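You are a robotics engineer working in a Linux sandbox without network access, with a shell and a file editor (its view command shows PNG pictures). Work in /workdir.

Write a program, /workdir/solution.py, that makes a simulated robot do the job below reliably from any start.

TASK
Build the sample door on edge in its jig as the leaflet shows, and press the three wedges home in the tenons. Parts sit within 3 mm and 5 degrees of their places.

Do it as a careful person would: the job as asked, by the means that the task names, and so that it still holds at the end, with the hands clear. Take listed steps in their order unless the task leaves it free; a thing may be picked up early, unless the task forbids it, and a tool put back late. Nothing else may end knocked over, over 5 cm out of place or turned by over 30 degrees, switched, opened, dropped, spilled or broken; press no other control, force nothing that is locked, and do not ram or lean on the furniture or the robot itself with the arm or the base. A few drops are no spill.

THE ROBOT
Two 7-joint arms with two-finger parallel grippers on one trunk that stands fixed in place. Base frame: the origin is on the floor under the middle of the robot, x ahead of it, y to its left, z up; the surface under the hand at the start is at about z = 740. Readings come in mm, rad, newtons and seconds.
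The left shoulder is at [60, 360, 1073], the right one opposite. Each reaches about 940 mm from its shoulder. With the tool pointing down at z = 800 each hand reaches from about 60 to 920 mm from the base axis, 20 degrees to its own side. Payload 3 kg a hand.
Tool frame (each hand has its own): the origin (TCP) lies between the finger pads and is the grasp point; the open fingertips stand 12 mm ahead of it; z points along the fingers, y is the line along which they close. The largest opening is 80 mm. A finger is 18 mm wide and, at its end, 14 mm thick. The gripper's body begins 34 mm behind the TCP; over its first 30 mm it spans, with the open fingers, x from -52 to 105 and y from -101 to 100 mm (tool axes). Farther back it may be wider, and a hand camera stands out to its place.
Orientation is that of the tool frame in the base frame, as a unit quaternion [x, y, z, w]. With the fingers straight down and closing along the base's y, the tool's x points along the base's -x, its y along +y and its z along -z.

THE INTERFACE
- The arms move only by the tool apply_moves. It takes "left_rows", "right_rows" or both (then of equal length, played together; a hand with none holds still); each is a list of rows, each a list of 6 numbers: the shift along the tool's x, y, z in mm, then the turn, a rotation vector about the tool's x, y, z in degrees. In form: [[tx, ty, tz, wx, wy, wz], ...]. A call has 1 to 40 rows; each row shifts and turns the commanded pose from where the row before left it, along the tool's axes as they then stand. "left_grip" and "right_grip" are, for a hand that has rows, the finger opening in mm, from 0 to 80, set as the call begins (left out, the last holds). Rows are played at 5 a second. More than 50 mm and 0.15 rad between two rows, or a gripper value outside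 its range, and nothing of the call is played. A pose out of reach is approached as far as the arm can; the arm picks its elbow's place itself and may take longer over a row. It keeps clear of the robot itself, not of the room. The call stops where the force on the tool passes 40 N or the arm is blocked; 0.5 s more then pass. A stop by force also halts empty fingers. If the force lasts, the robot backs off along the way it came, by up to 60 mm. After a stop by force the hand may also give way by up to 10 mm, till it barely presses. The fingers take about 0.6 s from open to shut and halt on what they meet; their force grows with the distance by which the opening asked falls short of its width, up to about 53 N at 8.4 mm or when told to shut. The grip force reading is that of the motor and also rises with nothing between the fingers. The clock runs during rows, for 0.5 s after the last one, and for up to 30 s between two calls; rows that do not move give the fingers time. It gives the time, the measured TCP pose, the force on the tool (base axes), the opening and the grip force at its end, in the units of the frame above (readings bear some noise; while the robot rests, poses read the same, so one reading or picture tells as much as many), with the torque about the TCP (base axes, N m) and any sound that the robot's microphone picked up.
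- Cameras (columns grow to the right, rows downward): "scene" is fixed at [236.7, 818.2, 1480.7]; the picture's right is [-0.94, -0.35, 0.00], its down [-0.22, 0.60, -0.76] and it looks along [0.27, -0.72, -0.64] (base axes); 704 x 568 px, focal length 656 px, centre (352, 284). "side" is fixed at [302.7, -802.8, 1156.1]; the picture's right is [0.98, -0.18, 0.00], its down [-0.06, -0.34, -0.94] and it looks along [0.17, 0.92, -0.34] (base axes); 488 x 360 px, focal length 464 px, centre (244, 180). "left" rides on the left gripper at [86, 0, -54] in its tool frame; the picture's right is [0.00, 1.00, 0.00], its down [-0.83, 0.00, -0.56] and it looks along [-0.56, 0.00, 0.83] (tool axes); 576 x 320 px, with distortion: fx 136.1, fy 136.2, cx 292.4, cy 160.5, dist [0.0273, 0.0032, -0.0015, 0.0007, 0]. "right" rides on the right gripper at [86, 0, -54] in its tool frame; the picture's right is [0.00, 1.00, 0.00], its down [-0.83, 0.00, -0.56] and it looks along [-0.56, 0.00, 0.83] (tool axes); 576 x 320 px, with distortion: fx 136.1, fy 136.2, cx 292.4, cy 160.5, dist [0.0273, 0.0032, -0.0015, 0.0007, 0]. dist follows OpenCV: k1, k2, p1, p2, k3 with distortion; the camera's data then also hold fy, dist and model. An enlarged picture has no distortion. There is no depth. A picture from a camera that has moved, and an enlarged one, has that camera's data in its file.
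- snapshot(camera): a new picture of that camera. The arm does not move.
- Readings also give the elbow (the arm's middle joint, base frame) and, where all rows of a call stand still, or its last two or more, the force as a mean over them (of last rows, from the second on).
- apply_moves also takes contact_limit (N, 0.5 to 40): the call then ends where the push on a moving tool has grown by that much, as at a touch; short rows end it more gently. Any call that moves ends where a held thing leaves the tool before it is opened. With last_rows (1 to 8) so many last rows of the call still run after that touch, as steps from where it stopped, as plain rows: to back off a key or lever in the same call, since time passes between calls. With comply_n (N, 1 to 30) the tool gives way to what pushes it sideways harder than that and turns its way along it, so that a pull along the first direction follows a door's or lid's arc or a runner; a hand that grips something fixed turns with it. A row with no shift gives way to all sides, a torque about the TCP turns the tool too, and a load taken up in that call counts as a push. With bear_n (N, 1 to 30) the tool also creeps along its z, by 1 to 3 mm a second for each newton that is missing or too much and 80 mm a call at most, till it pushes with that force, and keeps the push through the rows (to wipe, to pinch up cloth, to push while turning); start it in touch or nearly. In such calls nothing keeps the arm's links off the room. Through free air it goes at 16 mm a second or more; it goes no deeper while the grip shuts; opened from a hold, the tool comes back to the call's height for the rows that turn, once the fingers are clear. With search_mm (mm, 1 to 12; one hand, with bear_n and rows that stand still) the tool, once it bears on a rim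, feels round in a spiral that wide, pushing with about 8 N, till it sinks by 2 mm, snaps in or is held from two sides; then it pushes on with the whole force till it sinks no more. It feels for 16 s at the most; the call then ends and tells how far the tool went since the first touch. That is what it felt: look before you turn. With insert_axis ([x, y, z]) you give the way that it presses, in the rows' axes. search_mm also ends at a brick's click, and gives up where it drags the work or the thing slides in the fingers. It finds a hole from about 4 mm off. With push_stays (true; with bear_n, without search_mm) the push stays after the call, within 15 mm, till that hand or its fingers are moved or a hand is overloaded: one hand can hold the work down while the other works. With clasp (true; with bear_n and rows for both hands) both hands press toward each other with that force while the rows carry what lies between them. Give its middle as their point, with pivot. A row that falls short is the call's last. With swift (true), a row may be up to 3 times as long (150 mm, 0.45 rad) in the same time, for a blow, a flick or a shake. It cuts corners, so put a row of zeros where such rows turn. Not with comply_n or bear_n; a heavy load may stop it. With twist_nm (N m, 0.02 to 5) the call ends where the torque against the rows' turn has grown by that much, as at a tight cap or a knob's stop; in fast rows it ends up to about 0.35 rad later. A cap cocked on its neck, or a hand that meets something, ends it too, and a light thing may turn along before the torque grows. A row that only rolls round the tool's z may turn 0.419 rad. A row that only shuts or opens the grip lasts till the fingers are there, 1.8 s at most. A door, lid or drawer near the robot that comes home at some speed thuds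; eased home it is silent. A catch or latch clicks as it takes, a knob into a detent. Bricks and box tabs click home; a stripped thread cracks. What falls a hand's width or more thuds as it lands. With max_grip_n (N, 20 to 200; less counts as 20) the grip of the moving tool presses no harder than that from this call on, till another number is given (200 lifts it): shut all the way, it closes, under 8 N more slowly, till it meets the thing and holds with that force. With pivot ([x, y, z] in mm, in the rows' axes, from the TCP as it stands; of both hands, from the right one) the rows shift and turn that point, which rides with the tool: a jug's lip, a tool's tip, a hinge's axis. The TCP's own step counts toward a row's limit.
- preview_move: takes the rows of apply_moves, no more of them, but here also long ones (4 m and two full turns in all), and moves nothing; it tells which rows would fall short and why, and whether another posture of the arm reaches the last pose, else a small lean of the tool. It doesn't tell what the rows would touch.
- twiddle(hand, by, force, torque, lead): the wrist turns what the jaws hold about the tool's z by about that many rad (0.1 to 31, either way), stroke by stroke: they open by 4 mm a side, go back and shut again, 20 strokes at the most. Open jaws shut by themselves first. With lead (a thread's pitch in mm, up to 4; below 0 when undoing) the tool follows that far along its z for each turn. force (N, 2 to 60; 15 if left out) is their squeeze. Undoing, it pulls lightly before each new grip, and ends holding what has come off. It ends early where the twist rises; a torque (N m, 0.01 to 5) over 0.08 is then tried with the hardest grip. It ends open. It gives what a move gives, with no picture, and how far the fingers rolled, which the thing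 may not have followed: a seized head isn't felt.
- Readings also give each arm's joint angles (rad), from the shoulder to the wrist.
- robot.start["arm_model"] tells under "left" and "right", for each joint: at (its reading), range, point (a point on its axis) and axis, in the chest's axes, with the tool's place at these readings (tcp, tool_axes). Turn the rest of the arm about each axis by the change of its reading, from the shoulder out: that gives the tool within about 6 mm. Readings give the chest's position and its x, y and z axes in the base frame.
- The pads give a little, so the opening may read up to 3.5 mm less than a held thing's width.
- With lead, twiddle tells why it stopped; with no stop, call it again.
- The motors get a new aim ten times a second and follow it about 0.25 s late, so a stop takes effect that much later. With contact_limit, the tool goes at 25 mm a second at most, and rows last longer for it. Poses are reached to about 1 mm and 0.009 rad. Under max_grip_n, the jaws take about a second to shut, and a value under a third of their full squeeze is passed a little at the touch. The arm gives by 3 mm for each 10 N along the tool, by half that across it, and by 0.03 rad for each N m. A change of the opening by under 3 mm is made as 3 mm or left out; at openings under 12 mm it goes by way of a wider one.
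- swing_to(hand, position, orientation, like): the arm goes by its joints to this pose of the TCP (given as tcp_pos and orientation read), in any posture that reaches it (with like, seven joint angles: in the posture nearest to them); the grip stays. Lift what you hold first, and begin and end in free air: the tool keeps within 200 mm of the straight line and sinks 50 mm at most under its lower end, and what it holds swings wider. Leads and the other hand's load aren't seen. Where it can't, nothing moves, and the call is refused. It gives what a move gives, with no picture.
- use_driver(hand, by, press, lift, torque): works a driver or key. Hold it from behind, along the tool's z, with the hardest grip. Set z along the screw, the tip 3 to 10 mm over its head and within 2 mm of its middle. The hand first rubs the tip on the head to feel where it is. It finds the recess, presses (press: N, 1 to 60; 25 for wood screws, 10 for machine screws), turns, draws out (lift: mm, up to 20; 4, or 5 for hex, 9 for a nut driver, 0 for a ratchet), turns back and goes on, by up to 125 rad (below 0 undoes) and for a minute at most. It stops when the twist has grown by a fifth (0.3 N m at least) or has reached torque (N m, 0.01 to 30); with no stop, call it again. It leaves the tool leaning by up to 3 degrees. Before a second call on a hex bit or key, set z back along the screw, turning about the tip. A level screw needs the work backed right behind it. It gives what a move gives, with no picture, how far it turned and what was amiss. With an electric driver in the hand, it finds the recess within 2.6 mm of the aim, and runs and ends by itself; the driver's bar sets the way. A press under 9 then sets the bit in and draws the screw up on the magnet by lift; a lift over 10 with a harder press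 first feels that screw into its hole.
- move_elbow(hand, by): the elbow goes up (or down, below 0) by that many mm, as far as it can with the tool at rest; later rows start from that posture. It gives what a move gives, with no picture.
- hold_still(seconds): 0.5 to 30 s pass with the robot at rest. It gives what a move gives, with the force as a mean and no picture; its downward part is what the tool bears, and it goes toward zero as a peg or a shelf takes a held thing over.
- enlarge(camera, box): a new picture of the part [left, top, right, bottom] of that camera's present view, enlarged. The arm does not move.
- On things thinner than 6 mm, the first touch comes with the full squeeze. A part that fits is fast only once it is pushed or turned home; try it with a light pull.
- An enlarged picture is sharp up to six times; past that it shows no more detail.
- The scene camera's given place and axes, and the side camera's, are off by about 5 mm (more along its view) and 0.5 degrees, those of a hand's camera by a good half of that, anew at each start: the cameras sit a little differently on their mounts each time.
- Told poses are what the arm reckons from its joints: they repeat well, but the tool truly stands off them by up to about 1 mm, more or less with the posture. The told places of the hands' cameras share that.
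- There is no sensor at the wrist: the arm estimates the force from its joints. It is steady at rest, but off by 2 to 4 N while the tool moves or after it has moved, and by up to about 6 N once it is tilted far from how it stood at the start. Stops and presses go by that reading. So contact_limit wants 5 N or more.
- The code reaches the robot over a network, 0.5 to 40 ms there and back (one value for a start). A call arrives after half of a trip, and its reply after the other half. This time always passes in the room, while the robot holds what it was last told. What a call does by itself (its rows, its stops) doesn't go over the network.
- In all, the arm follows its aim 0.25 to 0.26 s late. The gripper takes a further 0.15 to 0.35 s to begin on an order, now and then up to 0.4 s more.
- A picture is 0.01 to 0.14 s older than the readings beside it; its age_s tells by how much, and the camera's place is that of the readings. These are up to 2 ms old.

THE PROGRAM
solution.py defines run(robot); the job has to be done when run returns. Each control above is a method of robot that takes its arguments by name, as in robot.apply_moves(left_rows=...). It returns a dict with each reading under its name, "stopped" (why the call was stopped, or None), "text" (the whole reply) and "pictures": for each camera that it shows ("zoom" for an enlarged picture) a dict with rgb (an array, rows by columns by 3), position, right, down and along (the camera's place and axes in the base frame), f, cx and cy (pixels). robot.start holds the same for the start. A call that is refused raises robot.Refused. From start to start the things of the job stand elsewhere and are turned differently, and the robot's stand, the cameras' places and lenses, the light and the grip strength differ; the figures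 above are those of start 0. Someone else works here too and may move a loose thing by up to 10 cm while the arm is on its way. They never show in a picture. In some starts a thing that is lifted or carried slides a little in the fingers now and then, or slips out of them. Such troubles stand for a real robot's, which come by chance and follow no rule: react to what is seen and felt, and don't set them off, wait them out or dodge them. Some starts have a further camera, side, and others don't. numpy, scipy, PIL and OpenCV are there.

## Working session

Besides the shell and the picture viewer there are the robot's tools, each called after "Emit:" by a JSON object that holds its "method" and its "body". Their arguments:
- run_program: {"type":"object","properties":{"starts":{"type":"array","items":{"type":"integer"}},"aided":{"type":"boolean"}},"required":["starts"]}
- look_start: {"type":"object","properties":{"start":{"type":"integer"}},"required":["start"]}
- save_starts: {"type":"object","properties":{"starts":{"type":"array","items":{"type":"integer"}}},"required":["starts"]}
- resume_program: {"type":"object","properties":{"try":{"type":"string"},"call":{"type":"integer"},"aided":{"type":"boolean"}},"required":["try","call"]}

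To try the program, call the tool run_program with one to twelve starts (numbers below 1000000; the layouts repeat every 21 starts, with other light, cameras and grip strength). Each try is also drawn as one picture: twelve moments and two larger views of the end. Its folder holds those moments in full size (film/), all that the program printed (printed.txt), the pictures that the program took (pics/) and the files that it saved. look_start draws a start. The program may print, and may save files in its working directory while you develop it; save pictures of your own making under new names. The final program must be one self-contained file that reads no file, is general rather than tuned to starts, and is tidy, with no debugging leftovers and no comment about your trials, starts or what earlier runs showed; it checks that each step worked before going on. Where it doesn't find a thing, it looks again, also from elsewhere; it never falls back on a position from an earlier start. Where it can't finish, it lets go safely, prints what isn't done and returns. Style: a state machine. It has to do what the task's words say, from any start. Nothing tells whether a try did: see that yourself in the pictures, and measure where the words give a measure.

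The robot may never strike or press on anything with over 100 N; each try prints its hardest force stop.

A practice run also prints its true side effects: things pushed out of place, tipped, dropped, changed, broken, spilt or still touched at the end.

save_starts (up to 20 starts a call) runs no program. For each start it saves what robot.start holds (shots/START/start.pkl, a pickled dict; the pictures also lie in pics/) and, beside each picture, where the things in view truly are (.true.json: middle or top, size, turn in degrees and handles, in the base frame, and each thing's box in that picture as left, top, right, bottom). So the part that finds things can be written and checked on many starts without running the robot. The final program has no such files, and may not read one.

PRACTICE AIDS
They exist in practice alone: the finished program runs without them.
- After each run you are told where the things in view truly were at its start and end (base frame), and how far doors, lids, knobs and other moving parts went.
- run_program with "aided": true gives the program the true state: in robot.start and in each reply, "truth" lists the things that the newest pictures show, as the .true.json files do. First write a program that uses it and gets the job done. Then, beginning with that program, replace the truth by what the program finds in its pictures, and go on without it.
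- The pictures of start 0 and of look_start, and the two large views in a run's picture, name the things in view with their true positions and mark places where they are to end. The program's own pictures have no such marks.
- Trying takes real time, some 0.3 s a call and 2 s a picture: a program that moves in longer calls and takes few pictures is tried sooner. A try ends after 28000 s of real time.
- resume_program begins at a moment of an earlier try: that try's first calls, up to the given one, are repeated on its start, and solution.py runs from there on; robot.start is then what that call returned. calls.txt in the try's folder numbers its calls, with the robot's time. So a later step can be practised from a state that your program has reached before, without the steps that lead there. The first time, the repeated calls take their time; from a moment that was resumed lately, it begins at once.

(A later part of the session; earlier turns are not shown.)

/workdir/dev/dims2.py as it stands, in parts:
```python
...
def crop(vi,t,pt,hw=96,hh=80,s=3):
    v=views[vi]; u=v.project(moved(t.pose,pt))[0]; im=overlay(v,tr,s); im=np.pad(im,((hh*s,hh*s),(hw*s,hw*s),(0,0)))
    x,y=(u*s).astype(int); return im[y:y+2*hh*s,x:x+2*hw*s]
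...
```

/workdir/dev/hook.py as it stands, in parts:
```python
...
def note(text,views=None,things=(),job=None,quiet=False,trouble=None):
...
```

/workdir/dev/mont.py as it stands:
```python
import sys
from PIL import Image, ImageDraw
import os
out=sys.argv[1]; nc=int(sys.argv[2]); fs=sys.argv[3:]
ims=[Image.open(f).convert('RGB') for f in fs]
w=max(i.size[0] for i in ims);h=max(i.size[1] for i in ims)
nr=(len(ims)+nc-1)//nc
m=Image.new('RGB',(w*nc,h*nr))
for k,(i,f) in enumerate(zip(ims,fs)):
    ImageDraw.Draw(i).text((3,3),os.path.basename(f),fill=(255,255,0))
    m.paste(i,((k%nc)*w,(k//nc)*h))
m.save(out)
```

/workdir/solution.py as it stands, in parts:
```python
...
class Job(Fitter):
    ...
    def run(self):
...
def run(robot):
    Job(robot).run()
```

View /workdir/pics/w125a.png

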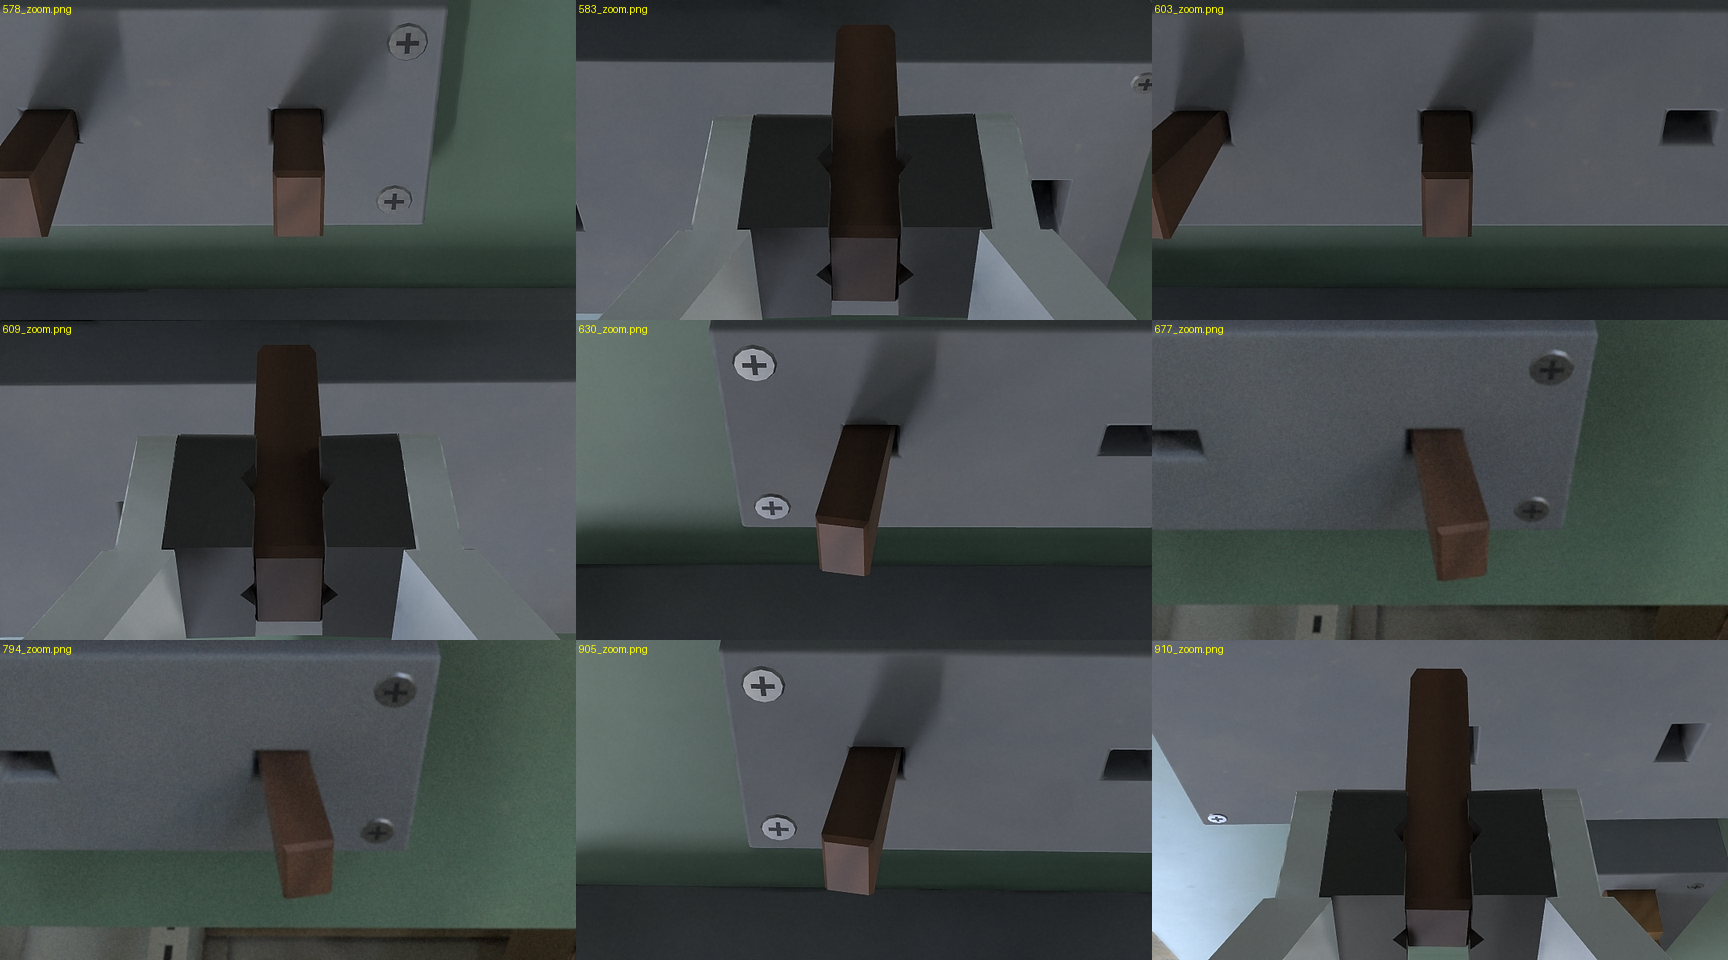

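View /workdir/pics/w125b.png

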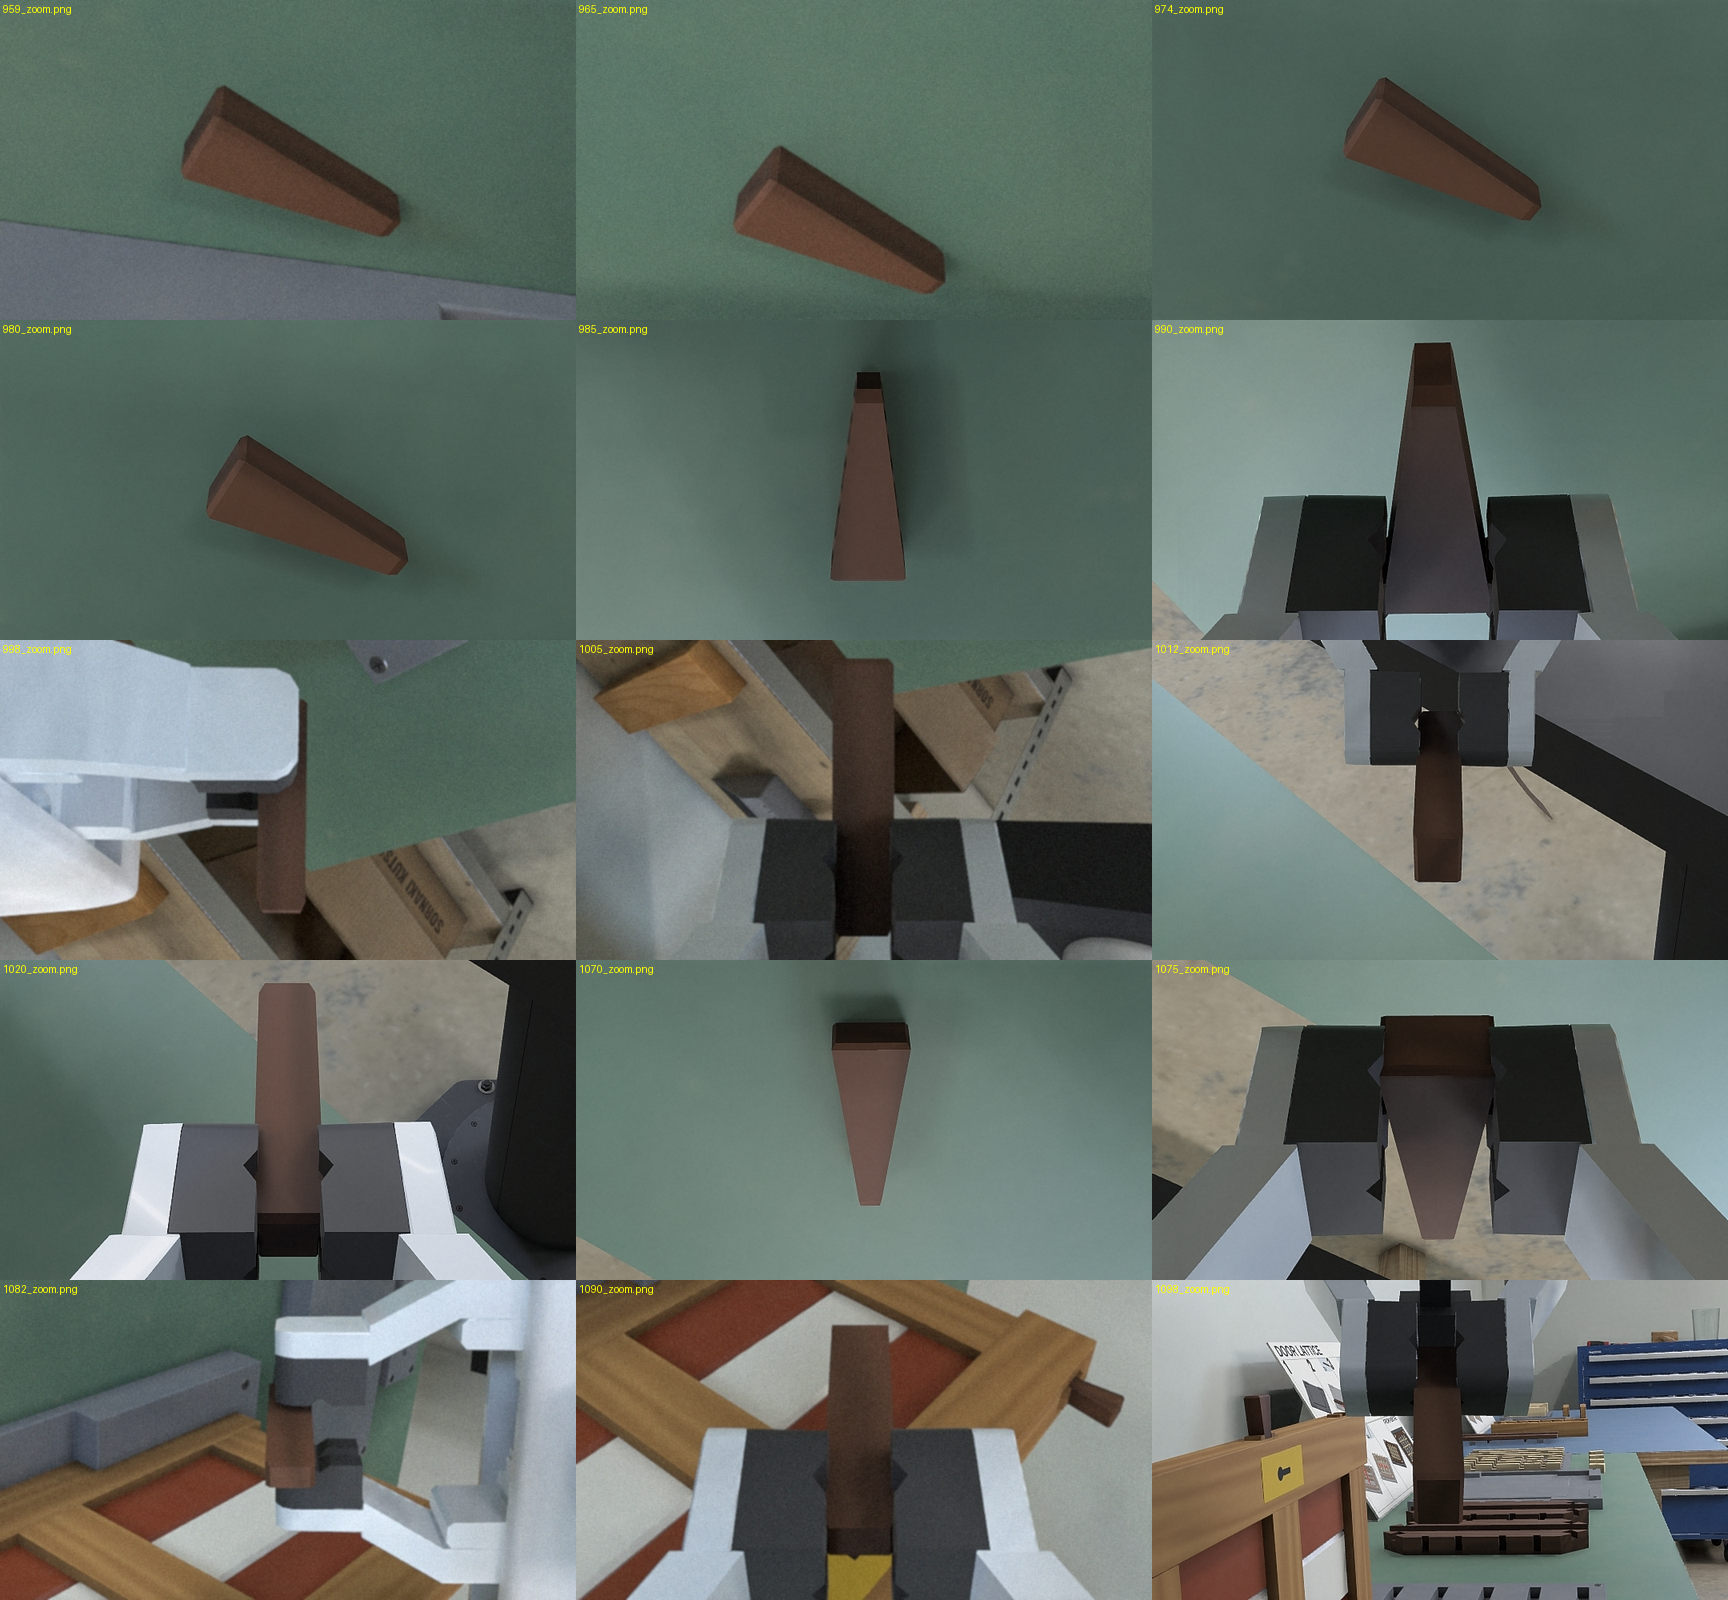

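Emit:
{"method": "run_program", "body": {"starts": [130,131,132,133,134]}}

```text
start 130: the program ran to its end; ended at 1148 s after 872 calls; force stops 0; side effects: none; picture: runs/053_start130/film.png
truly, at the start (base frame, mm): hinge stile middle [516.0, -2.0, 758.0], turned 104.0 degrees; lock stile middle [400.0, 19.0, 758.0], turned 95.0 degrees; end rail middle [718.0, 230.0, 763.0], turned -93.0 degrees; lock rail middle [685.0, 149.0, 758.0], turned -107.0 degrees; end rail middle [671.0, 276.0, 775.0], turned -87.0 degrees; red door board middle [451.0, -280.0, 767.0], turned -90.0 degrees; red door board middle [583.0, -280.0, 767.0], turned -90.0 degrees; white door board middle [539.0, -280.0, 767.0], turned -90.0 degrees; white door board middle [671.0, -280.0, 767.0], turned -90.0 degrees; red door board middle [495.0, -280.0, 767.0], turned -90.0 degrees; red door board middle [627.0, -280.0, 767.0], turned -90.0 degrees; tenon wedge middle [518.0, 425.0, 763.0], turned -90.0 degrees; tenon wedge middle [566.0, 425.0, 763.0], turned -90.0 degrees; tenon wedge middle [614.0, 425.0, 763.0], turned -90.0 degrees; leaflet middle [827.0, -36.0, 873.0], turned -88.0 degrees
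truly, at the end (base frame, mm): hinge stile middle [606.0, 20.0, 766.0], turned 90.0 degrees; lock stile middle [606.0, 20.0, 922.0], turned 90.0 degrees; end rail middle [606.0, 153.0, 853.0], turned -90.0 degrees; lock rail middle [606.0, 20.0, 853.0], turned 90.0 degrees; end rail middle [606.0, -112.0, 853.0], turned 90.0 degrees; red door board middle [606.0, 86.0, 800.0], turned -90.0 degrees; red door board middle [606.0, 86.0, 887.0], turned 90.0 degrees; white door board middle [606.0, -46.0, 843.0], turned -90.0 degrees; white door board middle [606.0, 87.0, 843.0], turned -90.0 degrees; red door board middle [606.0, -45.0, 800.0], turned -90.0 degrees; red door board middle [606.0, -46.0, 887.0], turned -90.0 degrees; tenon wedge middle [606.0, -112.0, 943.0], turned 90.0 degrees; tenon wedge middle [606.0, 20.0, 943.0], turned 90.0 degrees; tenon wedge middle [607.0, 153.0, 943.0], turned 90.0 degrees
Trouble in state fit_in: the red board has left the fingers
Trouble in state fit_in: the wedge has left the fingers
Trouble in state slide: the wedge is not where it was
The door is built and wedged.

start 131: the program ran to its end; ended at 985 s after 698 calls; force stops 2, the hardest at 40 N; side effects: none; picture: runs/053_start131/film.png
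truly, at the start (base frame, mm): hinge stile middle [594.0, -140.0, 758.0], turned -92.0 degrees; lock stile middle [534.0, -63.0, 758.0], turned -93.0 degrees; end rail middle [731.0, -68.0, 755.0], turned 161.0 degrees; lock rail middle [714.0, 201.0, 775.0], turned 174.0 degrees; end rail middle [750.0, -164.0, 751.0], turned 166.0 degrees; red door board middle [501.0, -430.0, 767.0], turned -90.0 degrees; red door board middle [633.0, -430.0, 767.0], turned -90.0 degrees; white door board middle [589.0, -430.0, 767.0], turned -90.0 degrees; white door board middle [721.0, -430.0, 767.0], turned -90.0 degrees; red door board middle [545.0, -430.0, 767.0], turned -90.0 degrees; red door board middle [677.0, -430.0, 767.0], turned -90.0 degrees; tenon wedge middle [568.0, 275.0, 763.0], turned -90.0 degrees; tenon wedge middle [616.0, 275.0, 763.0], turned -90.0 degrees; tenon wedge middle [664.0, 275.0, 763.0], turned -90.0 degrees; leaflet middle [890.0, -130.0, 873.0], turned -90.0 degrees
truly, at the end (base frame, mm): hinge stile middle [656.0, -130.0, 766.0], turned -90.0 degrees; lock stile middle [656.0, -130.0, 922.0], turned -90.0 degrees; end rail middle [656.0, -262.0, 853.0], turned 90.0 degrees; lock rail middle [656.0, -130.0, 853.0], turned 90.0 degrees; end rail middle [656.0, 2.0, 853.0], turned -90.0 degrees; red door board middle [656.0, -65.0, 887.0], turned -90.0 degrees; red door board middle [656.0, -196.0, 800.0], turned -90.0 degrees; white door board middle [656.0, -64.0, 843.0], turned -90.0 degrees; white door board middle [656.0, -196.0, 843.0], turned 90.0 degrees; red door board middle [656.0, -196.0, 887.0], turned 90.0 degrees; red door board middle [656.0, -64.0, 800.0], turned 90.0 degrees; tenon wedge middle [656.0, -262.0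, 943.0], turned -90.0 degrees; tenon wedge middle [656.0, 2.0, 943.0], turned -90.0 degrees; tenon wedge middle [656.0, -130.0, 943.0], turned -90.0 degrees
Trouble in state fetch: the hinge stile is not where it was
The door is built and wedged.

start 132: the program ran to its end; ended at 790 s after 555 calls; force stops 0; side effects: none; picture: runs/053_start132/film.png
truly, at the start (base frame, mm): hinge stile middle [441.0, -12.0, 758.0], turned 95.0 degrees; lock stile middle [358.0, 93.0, 758.0], turned -87.0 degrees; end rail middle [625.0, 26.0, 751.0], turned -8.0 degrees; lock rail middle [727.0, 273.0, 751.0], turned -121.0 degrees; end rail middle [553.0, 380.0, 758.0], turned 87.0 degrees; red door board middle [401.0, -280.0, 767.0], turned -90.0 degrees; red door board middle [533.0, -280.0, 767.0], turned -90.0 degrees; white door board middle [489.0, -280.0, 767.0], turned -90.0 degrees; white door board middle [621.0, -280.0, 767.0], turned -90.0 degrees; red door board middle [445.0, -280.0, 767.0], turned -90.0 degrees; red door board middle [577.0, -280.0, 767.0], turned -90.0 degrees; tenon wedge middle [468.0, 425.0, 763.0], turned -90.0 degrees; tenon wedge middle [516.0, 425.0, 763.0], turned -90.0 degrees; tenon wedge middle [563.0, 426.0, 763.0], turned -90.0 degrees; leaflet middle [770.0, -37.0, 873.0], turned -91.0 degrees; mitred side middle [521.0, -533.0, 751.0], turned 0.0 degrees
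truly, at the end (base frame, mm): hinge stile middle [556.0, 20.0, 766.0], turned 90.0 degrees; lock stile middle [556.0, 19.0, 922.0], turned -90.0 degrees; end rail middle [556.0, -113.0, 853.0], turned 90.0 degrees; lock rail middle [556.0, 19.0, 853.0], turned 90.0 degrees; end rail middle [556.0, 151.0, 853.0], turned -90.0 degrees; red door board middle [556.0, -47.0, 887.0], turned -90.0 degrees; red door board middle [556.0, -47.0, 800.0], turned -90.0 degrees; white door board middle [556.0, 85.0, 843.0], turned -90.0 degrees; white door board middle [556.0, -47.0, 843.0], turned -90.0 degrees; red door board middle [556.0, 85.0, 887.0], turned -90.0 degrees; red door board middle [556.0, 86.0, 800.0], turned -90.0 degrees; tenon wedge middle [556.0, -113.0, 943.0], turned 90.0 degrees; tenon wedge middle [556.0, 151.0, 943.0], turned 90.0 degrees; tenon wedge middle [556.0, 19.0, 943.0], turned 90.0 degrees; mitred side middle [521.0, -533.0, 751.0], turned 0.0 degrees
The door is built and wedged.

start 133: the program ran to its end; ended at 910 s after 662 calls; force stops 0; side effects: none; picture: runs/053_start133/film.png
truly, at the start (base frame, mm): hinge stile middle [519.0, -35.0, 758.0], turned 92.0 degrees; lock stile middle [385.0, -16.0, 758.0], turned -94.0 degrees; end rail middle [459.0, 26.0, 751.0], turned 174.0 degrees; lock rail middle [388.0, 200.0, 751.0], turned 92.0 degrees; end rail middle [797.0, 273.0, 751.0], turned 67.0 degrees; red door board middle [451.0, -280.0, 767.0], turned -90.0 degrees; red door board middle [583.0, -280.0, 767.0], turned -90.0 degrees; white door board middle [539.0, -280.0, 767.0], turned -90.0 degrees; white door board middle [671.0, -280.0, 767.0], turned -90.0 degrees; red door board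 middle [495.0, -280.0, 767.0], turned -90.0 degrees; red door board middle [627.0, -280.0, 767.0], turned -90.0 degrees; tenon wedge middle [518.0, 425.0, 763.0], turned -90.0 degrees; tenon wedge middle [566.0, 425.0, 763.0], turned -90.0 degrees; tenon wedge middle [614.0, 425.0, 763.0], turned -90.0 degrees; leaflet middle [840.0, 20.0, 873.0], turned -90.0 degrees; mitred side middle [571.0, -533.0, 751.0], turned 0.0 degrees
truly, at the end (base frame, mm): hinge stile middle [606.0, 20.0, 766.0], turned 90.0 degrees; lock stile middle [606.0, 20.0, 922.0], turned -90.0 degrees; end rail middle [606.0, 152.0, 853.0], turned -90.0 degrees; lock rail middle [606.0, 20.0, 853.0], turned -90.0 degrees; end rail middle [607.0, -113.0, 853.0], turned 90.0 degrees; red door board middle [606.0, 86.0, 887.0], turned -90.0 degrees; red door board middle [606.0, -46.0, 800.0], turned -90.0 degrees; white door board middle [606.0, 86.0, 843.0], turned -90.0 degrees; white door board middle [606.0, -46.0, 843.0], turned -90.0 degrees; red door board middle [606.0, -46.0, 887.0], turned -90.0 degrees; red door board middle [606.0, 86.0, 800.0], turned -90.0 degrees; tenon wedge middle [607.0, -113.0, 943.0], turned 90.0 degrees; tenon wedge middle [606.0, 20.0, 943.0], turned 90.0 degrees; tenon wedge middle [606.0, 152.0, 943.0], turned 90.0 degrees
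Trouble in state fetch: the hinge stile is not where it was
Trouble in state fetch: the end rail has left the fingers
The door is built and wedged.

start 134: the program ran to its end; ended at 883 s after 740 calls; force stops 0; side effects: none; picture: runs/053_start134/film.png
truly, at the start (base frame, mm): hinge stile middle [348.0, 9.0, 758.0], turned 85.0 degrees; lock stile middle [291.0, -30.0, 758.0], turned -90.0 degrees; end rail middle [319.0, 113.0, 758.0], turned -124.0 degrees; lock rail middle [432.0, -94.0, 784.0], turned -52.0 degrees; end rail middle [233.0, 368.0, 758.0], turned 171.0 degrees; red door board middle [301.0, -330.0, 767.0], turned -90.0 degrees; red door board middle [433.0, -330.0, 767.0], turned -90.0 degrees; white door board middle [389.0, -330.0, 767.0], turned -90.0 degrees; white door board middle [521.0, -330.0, 767.0], turned -90.0 degrees; red door board middle [345.0, -330.0, 767.0], turned -90.0 degrees; red door board middle [477.0, -330.0, 767.0], turned -90.0 degrees; tenon wedge middle [368.0, 375.0, 763.0], turned -90.0 degrees; tenon wedge middle [416.0, 375.0, 763.0], turned -90.0 degrees; tenon wedge middle [464.0, 375.0, 763.0], turned -90.0 degrees; leaflet middle [690.0, -30.0, 873.0], turned -90.0 degrees; mitred side middle [421.0, -583.0, 751.0], turned 0.0 degrees
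truly, at the end (base frame, mm): hinge stile middle [456.0, -30.0, 766.0], turned 90.0 degrees; lock stile middle [456.0, -30.0, 922.0], turned -90.0 degrees; end rail middle [457.0, -162.0, 853.0], turned 90.0 degrees; lock rail middle [456.0, -30.0, 853.0], turned 90.0 degrees; end rail middle [456.0, 102.0, 853.0], turned -90.0 degrees; red door board middle [456.0, -97.0, 887.0], turned -90.0 degrees; red door board middle [456.0, 36.0, 887.0], turned -90.0 degrees; white door board middle [456.0, 36.0, 843.0], turned -90.0 degrees; white door board middle [456.0, -96.0, 843.0], turned -90.0 degrees; red door board middle [456.0, 36.0, 800.0], turned -90.0 degrees; red door board middle [456.0, -96.0, 800.0], turned -90.0 degrees; tenon wedge middle [457.0, -162.0, 943.0], turned -90.0 degrees; tenon wedge middle [456.0, 102.0, 943.0], turned -90.0 degrees; tenon wedge middle [456.0, -30.0, 943.0], turned 90.0 degrees; mitred side middle [421.0, -583.0, 751.0], turned 0.0 degrees; mitred side middle [421.0, -647.0, 751.0], turned -180.0 degrees
The door is built and wedged.
```

```bash
cd /workdir && cmp solution.py runs/053_start134/solution.py && python - <<'E'
import os,glob
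from PIL import Image, ImageDraw
runs=sorted(glob.glob('runs/05[23]_start*'))
m=Image.new('RGB',(576*3,320*4))
for k,r in enumerate(runs):
    fs=sorted([f for f in os.listdir(r+'/pics') if f.endswith('zoom.png')],key=lambda f:int(f.split('_')[0]))
    f=Image.open(r+'/film.png').convert('RGB').crop((640,620,1280,980)).resize((576,320))
    ImageDraw.Draw(f).text((3,3),r,fill=(255,255,255))
    m.paste(f,((k%3)*576,(k//3)*320))
m.save('pics/ends.png')
E
sed -n 50,135p runs/053_start131/calls.txt | awk '{printf "%s:%s:%s ",$1,$2,substr($4,1,4)}' | fold -w 220
```

```text
50:32.6:enla 51:32.6:enla 52:32.7:prev 53:35.3:appl 54:36.0:appl 55:36.0:enla 56:36.0:enla 57:36.1:enla 58:36.1:enla 59:62.2:appl 60:62.3:prev 61:65.4:appl 62:66.1:appl 63:66.2:enla 64:67.3:appl 65:69.1:appl 66:73.5:appl
 67:75.0:appl 68:75.9:appl 69:75.9:enla 70:79.7:appl 71:79.7:prev 72:83.7:appl 73:83.7:enla 74:83.7:enla 75:86.7:appl 76:88.3:appl 77:89.8:appl 78:91.1:appl 79:91.1:enla 80:91.1:enla 81:93.6:prev 82:97.1:appl 83:98.0:app
l 84:99.5:appl 85:100.7:appl 86:102.4:appl 87:106.2:appl 88:106.3:prev 89:109.6:appl 90:109.6:enla 91:110.8:appl 92:112.7:appl 93:115.0:appl 94:116.5:appl 95:117.4:appl 96:117.5:enla 97:121.1:appl 98:121.2:prev 99:124.7:
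appl 100:124.7:enla 101:127.7:appl 102:128.8:appl 103:130.3:appl 104:131.4:appl 105:131.5:enla 106:131.5:enla 107:133.8:prev 108:136.7:appl 109:137.8:appl 110:139.4:appl 111:140.6:appl 112:142.3:appl 113:146.4:appl 114:1
46.4:prev 115:150.3:appl 116:151.1:appl 117:151.1:enla 118:151.1:enla 119:151.2:enla 120:151.3:prev 121:155.6:appl 122:155.7:prev 123:160.4:appl 124:160.5:enla 125:160.5:enla 126:160.5:enla 127:160.6:enla 128:160.7:prev 
129:163.6:appl 130:163.7:enla 131:163.7:enla 132:163.7:enla 133:163.8:enla 134:163.9:prev 135:166.4:appl 
```

View /workdir/runs/053_start131/film.png

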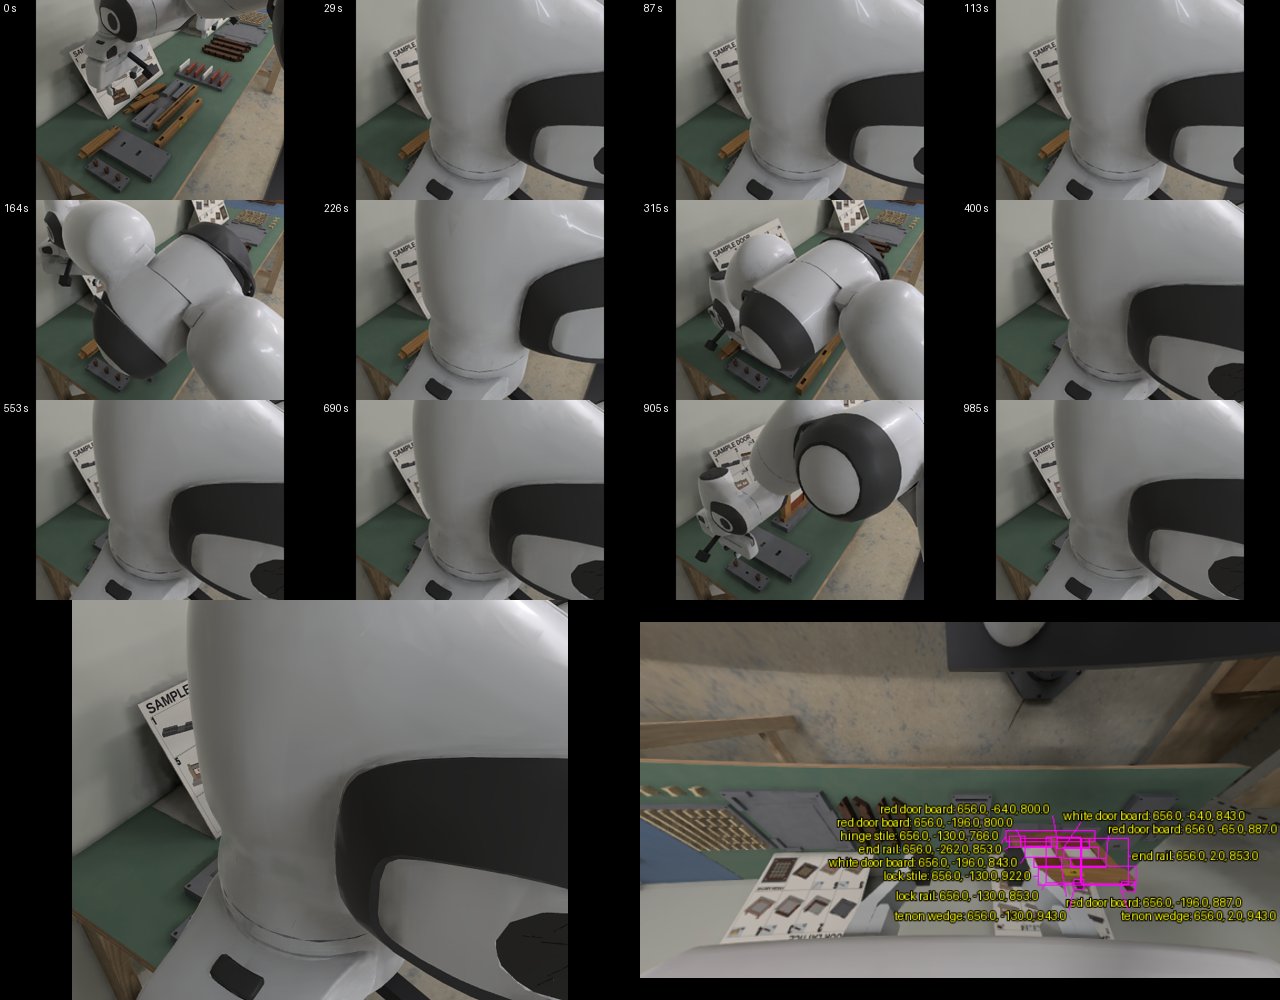

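```bash
cd /workdir && python - <<'E'
import os,glob
from PIL import Image, ImageDraw
runs=sorted(glob.glob('runs/05[23]_start*'))
def zooms(r):
    calls=[l.split() for l in open(r+'/calls.txt')]
    en=[int(c[0]) for c in calls if c[-1]=='enlarge']
    fs=sorted([f for f in os.listdir(r+'/pics') if f.endswith('zoom.png')],key=lambda f:int(f.split('_')[0]))
    return en,fs
W,H=346,192
m=Image.new('RGB',(W*4+8,H*5))
m=Image.new('RGB',(W*4,H*5))
big=Image.new('RGB',(W*4,H*10))
for k,r in enumerate(runs):
    en,fs=zooms(r)
    n=1
    while en[-n-1]==en[-n]-1: n+=1
    for j,f in enumerate(fs[-n:]):
        im=Image.open(r+'/pics/'+f).convert('RGB').resize((W,H))
        ImageDraw.Draw(im).text((3,3),r[-3:],fill=(255,255,0))
        big.paste(im,(j*W,k*H))
big.save('pics/ends2.png')
# groups of pictures early in 131 and 133
for r in runs[6],runs[8]:
    en,fs=zooms(r)
    groups=[]
    for c,f in zip(en,fs):
        if groups and groups[-1][-1][0]==c-1: groups[-1].append((c,f))
        else: groups.append([(c,f)])
    print(r,[(g[0][0],len(g)) for g in groups[:32]])
E
```

```text
runs/053_start131 [(7, 8), (20, 4), (26, 4), (32, 4), (42, 4), (48, 4), (55, 4), (63, 1), (69, 1), (73, 2), (79, 2), (90, 1), (96, 1), (100, 1), (105, 2), (117, 3), (124, 4), (130, 4), (136, 4), (146, 4), (152, 4), (158, 4), (166, 2), (173, 2), (181, 2), (188, 2), (193, 2), (199, 2), (212, 3), (219, 3), (225, 3), (234, 3)]
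runs/053_start133 [(7, 8), (19, 4), (26, 4), (32, 4), (41, 4), (47, 4), (53, 4), (60, 3), (68, 4), (74, 4), (81, 4), (89, 4), (95, 4), (101, 4), (110, 3), (117, 3), (123, 3), (132, 4), (139, 1), (148, 4), (155, 4), (161, 4), (169, 4), (175, 4), (181, 4), (189, 1), (194, 2), (201, 1), (210, 1), (220, 1), (228, 2), (233, 3)]
```

View /workdir/pics/ends2.png

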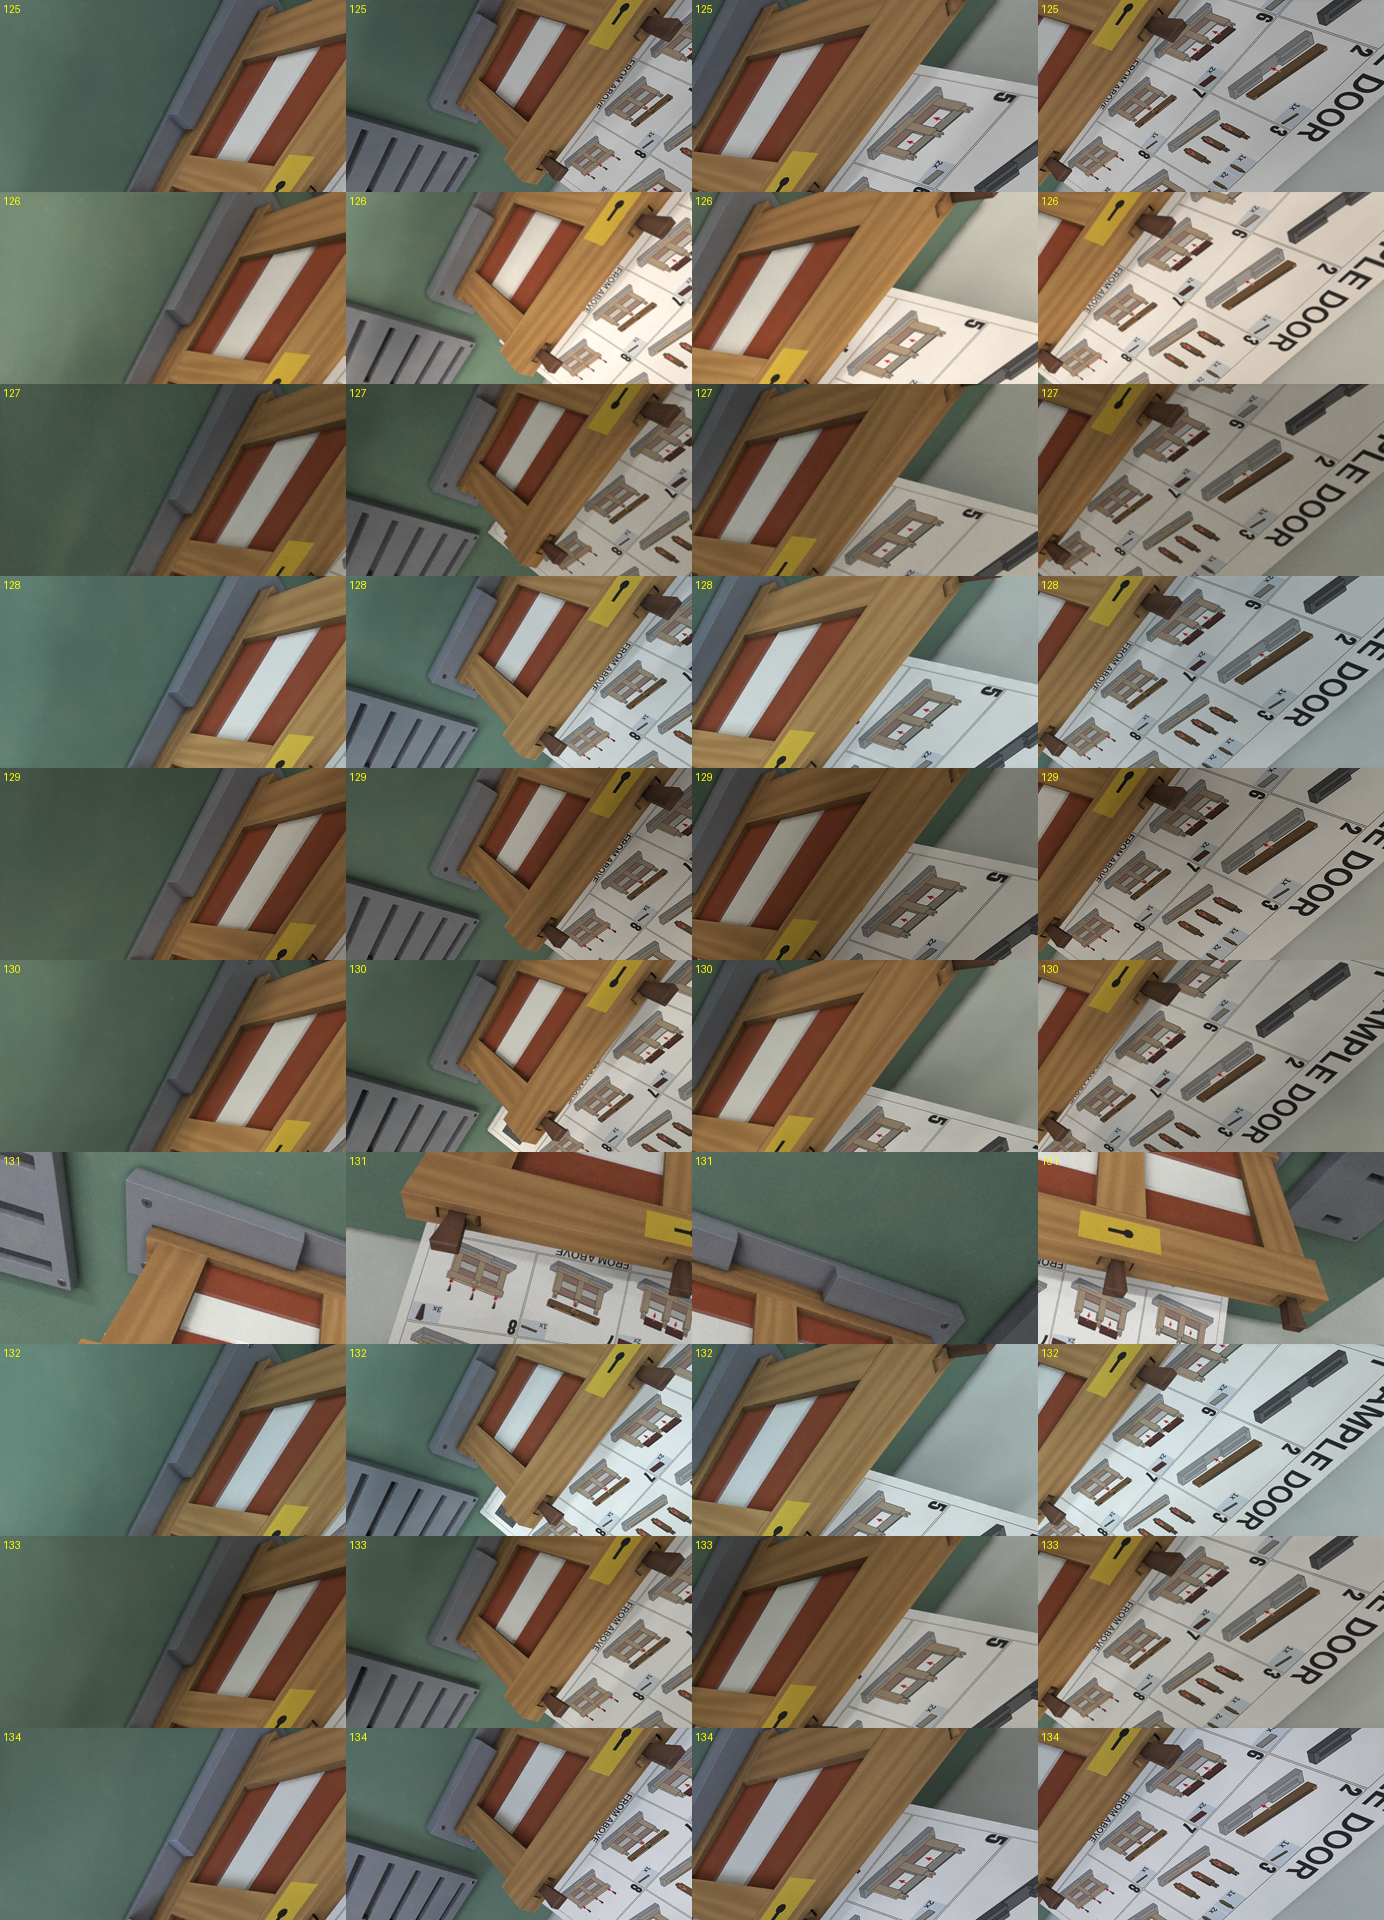

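```bash
cd /workdir && python - <<'E'
import os,subprocess
def zm(r):
    calls=[l.split() for l in open(r+'/calls.txt')]
    en=[int(c[0]) for c in calls if c[-1]=='enlarge']
    fs=sorted([f for f in os.listdir(r+'/pics') if f.endswith('zoom.png')],key=lambda f:int(f.split('_')[0]))
    return {c:r+'/pics/'+f for c,f in zip(en,fs)}
a,b=zm('runs/053_start131'),zm('runs/053_start133')
subprocess.run(['python','dev/mont.py','pics/hs.png','3']+[a[c] for c in (117,118,119)]+[b[c] for c in (60,61,62,110,111,112)])
E
python -m py_compile solution.py && cmp solution.py runs/053_start134/solution.py && cmp solution.py runs/052_start125/solution.py && echo same; grep -c "note(" solution.py; grep -n -i "truth\|pickle\|open(\|/workdir" solution.py
```

```text
same
0
```

View /workdir/pics/hs.png

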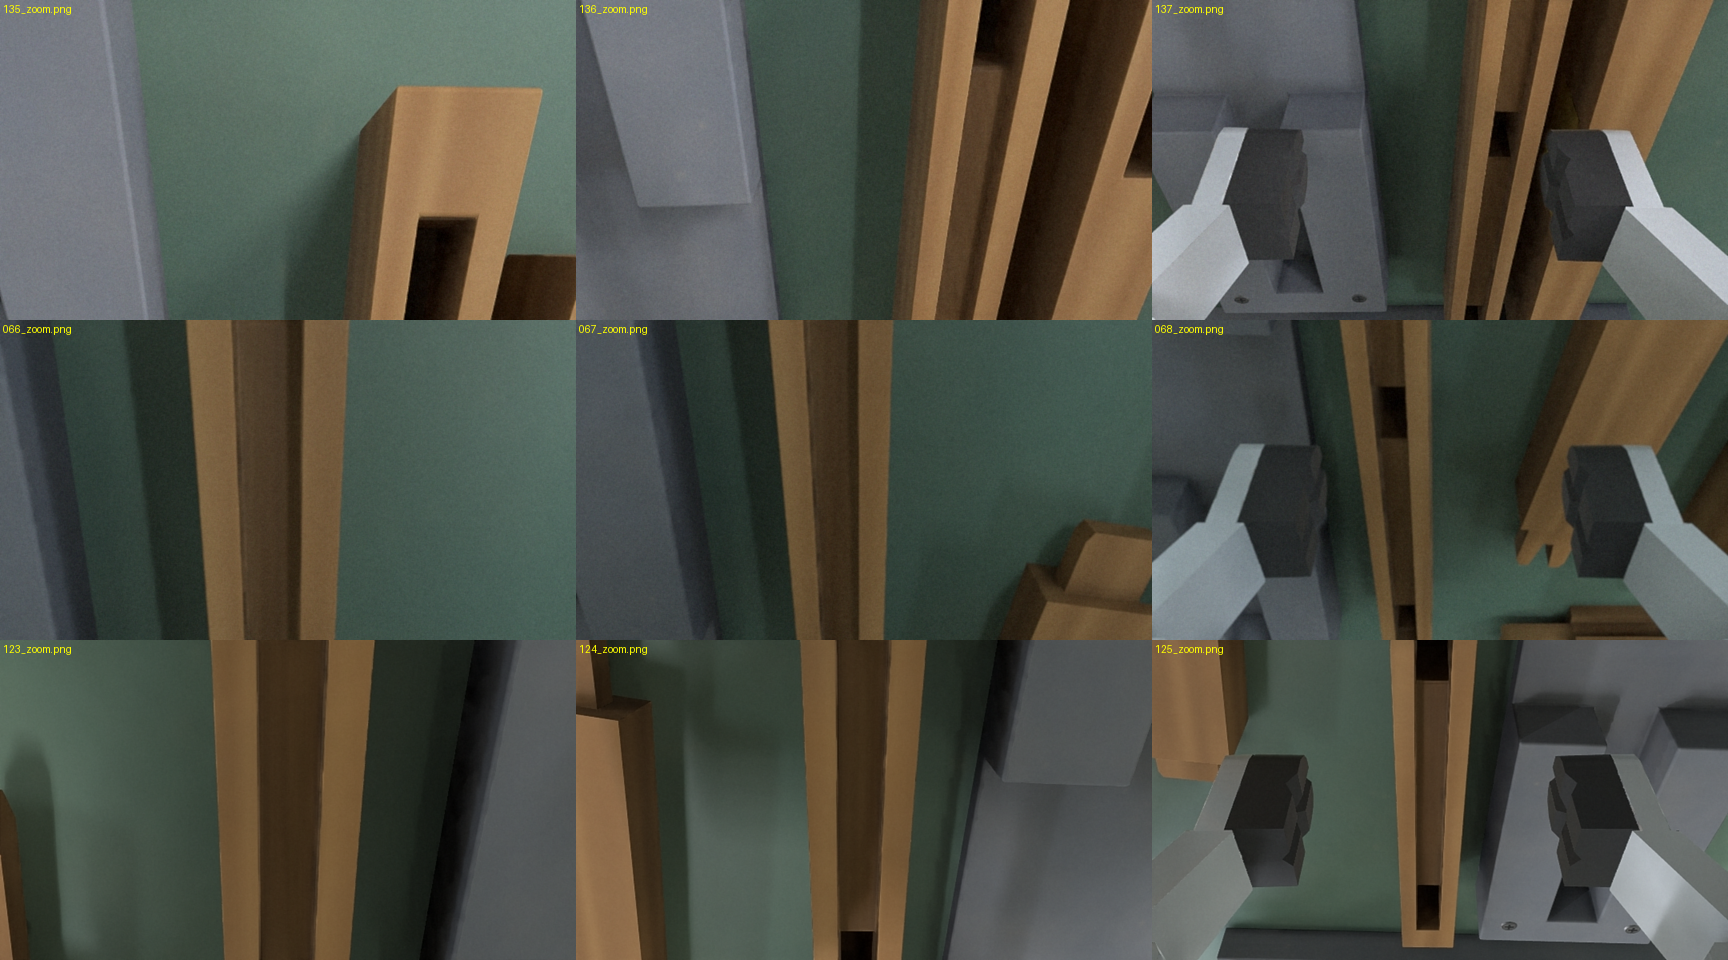

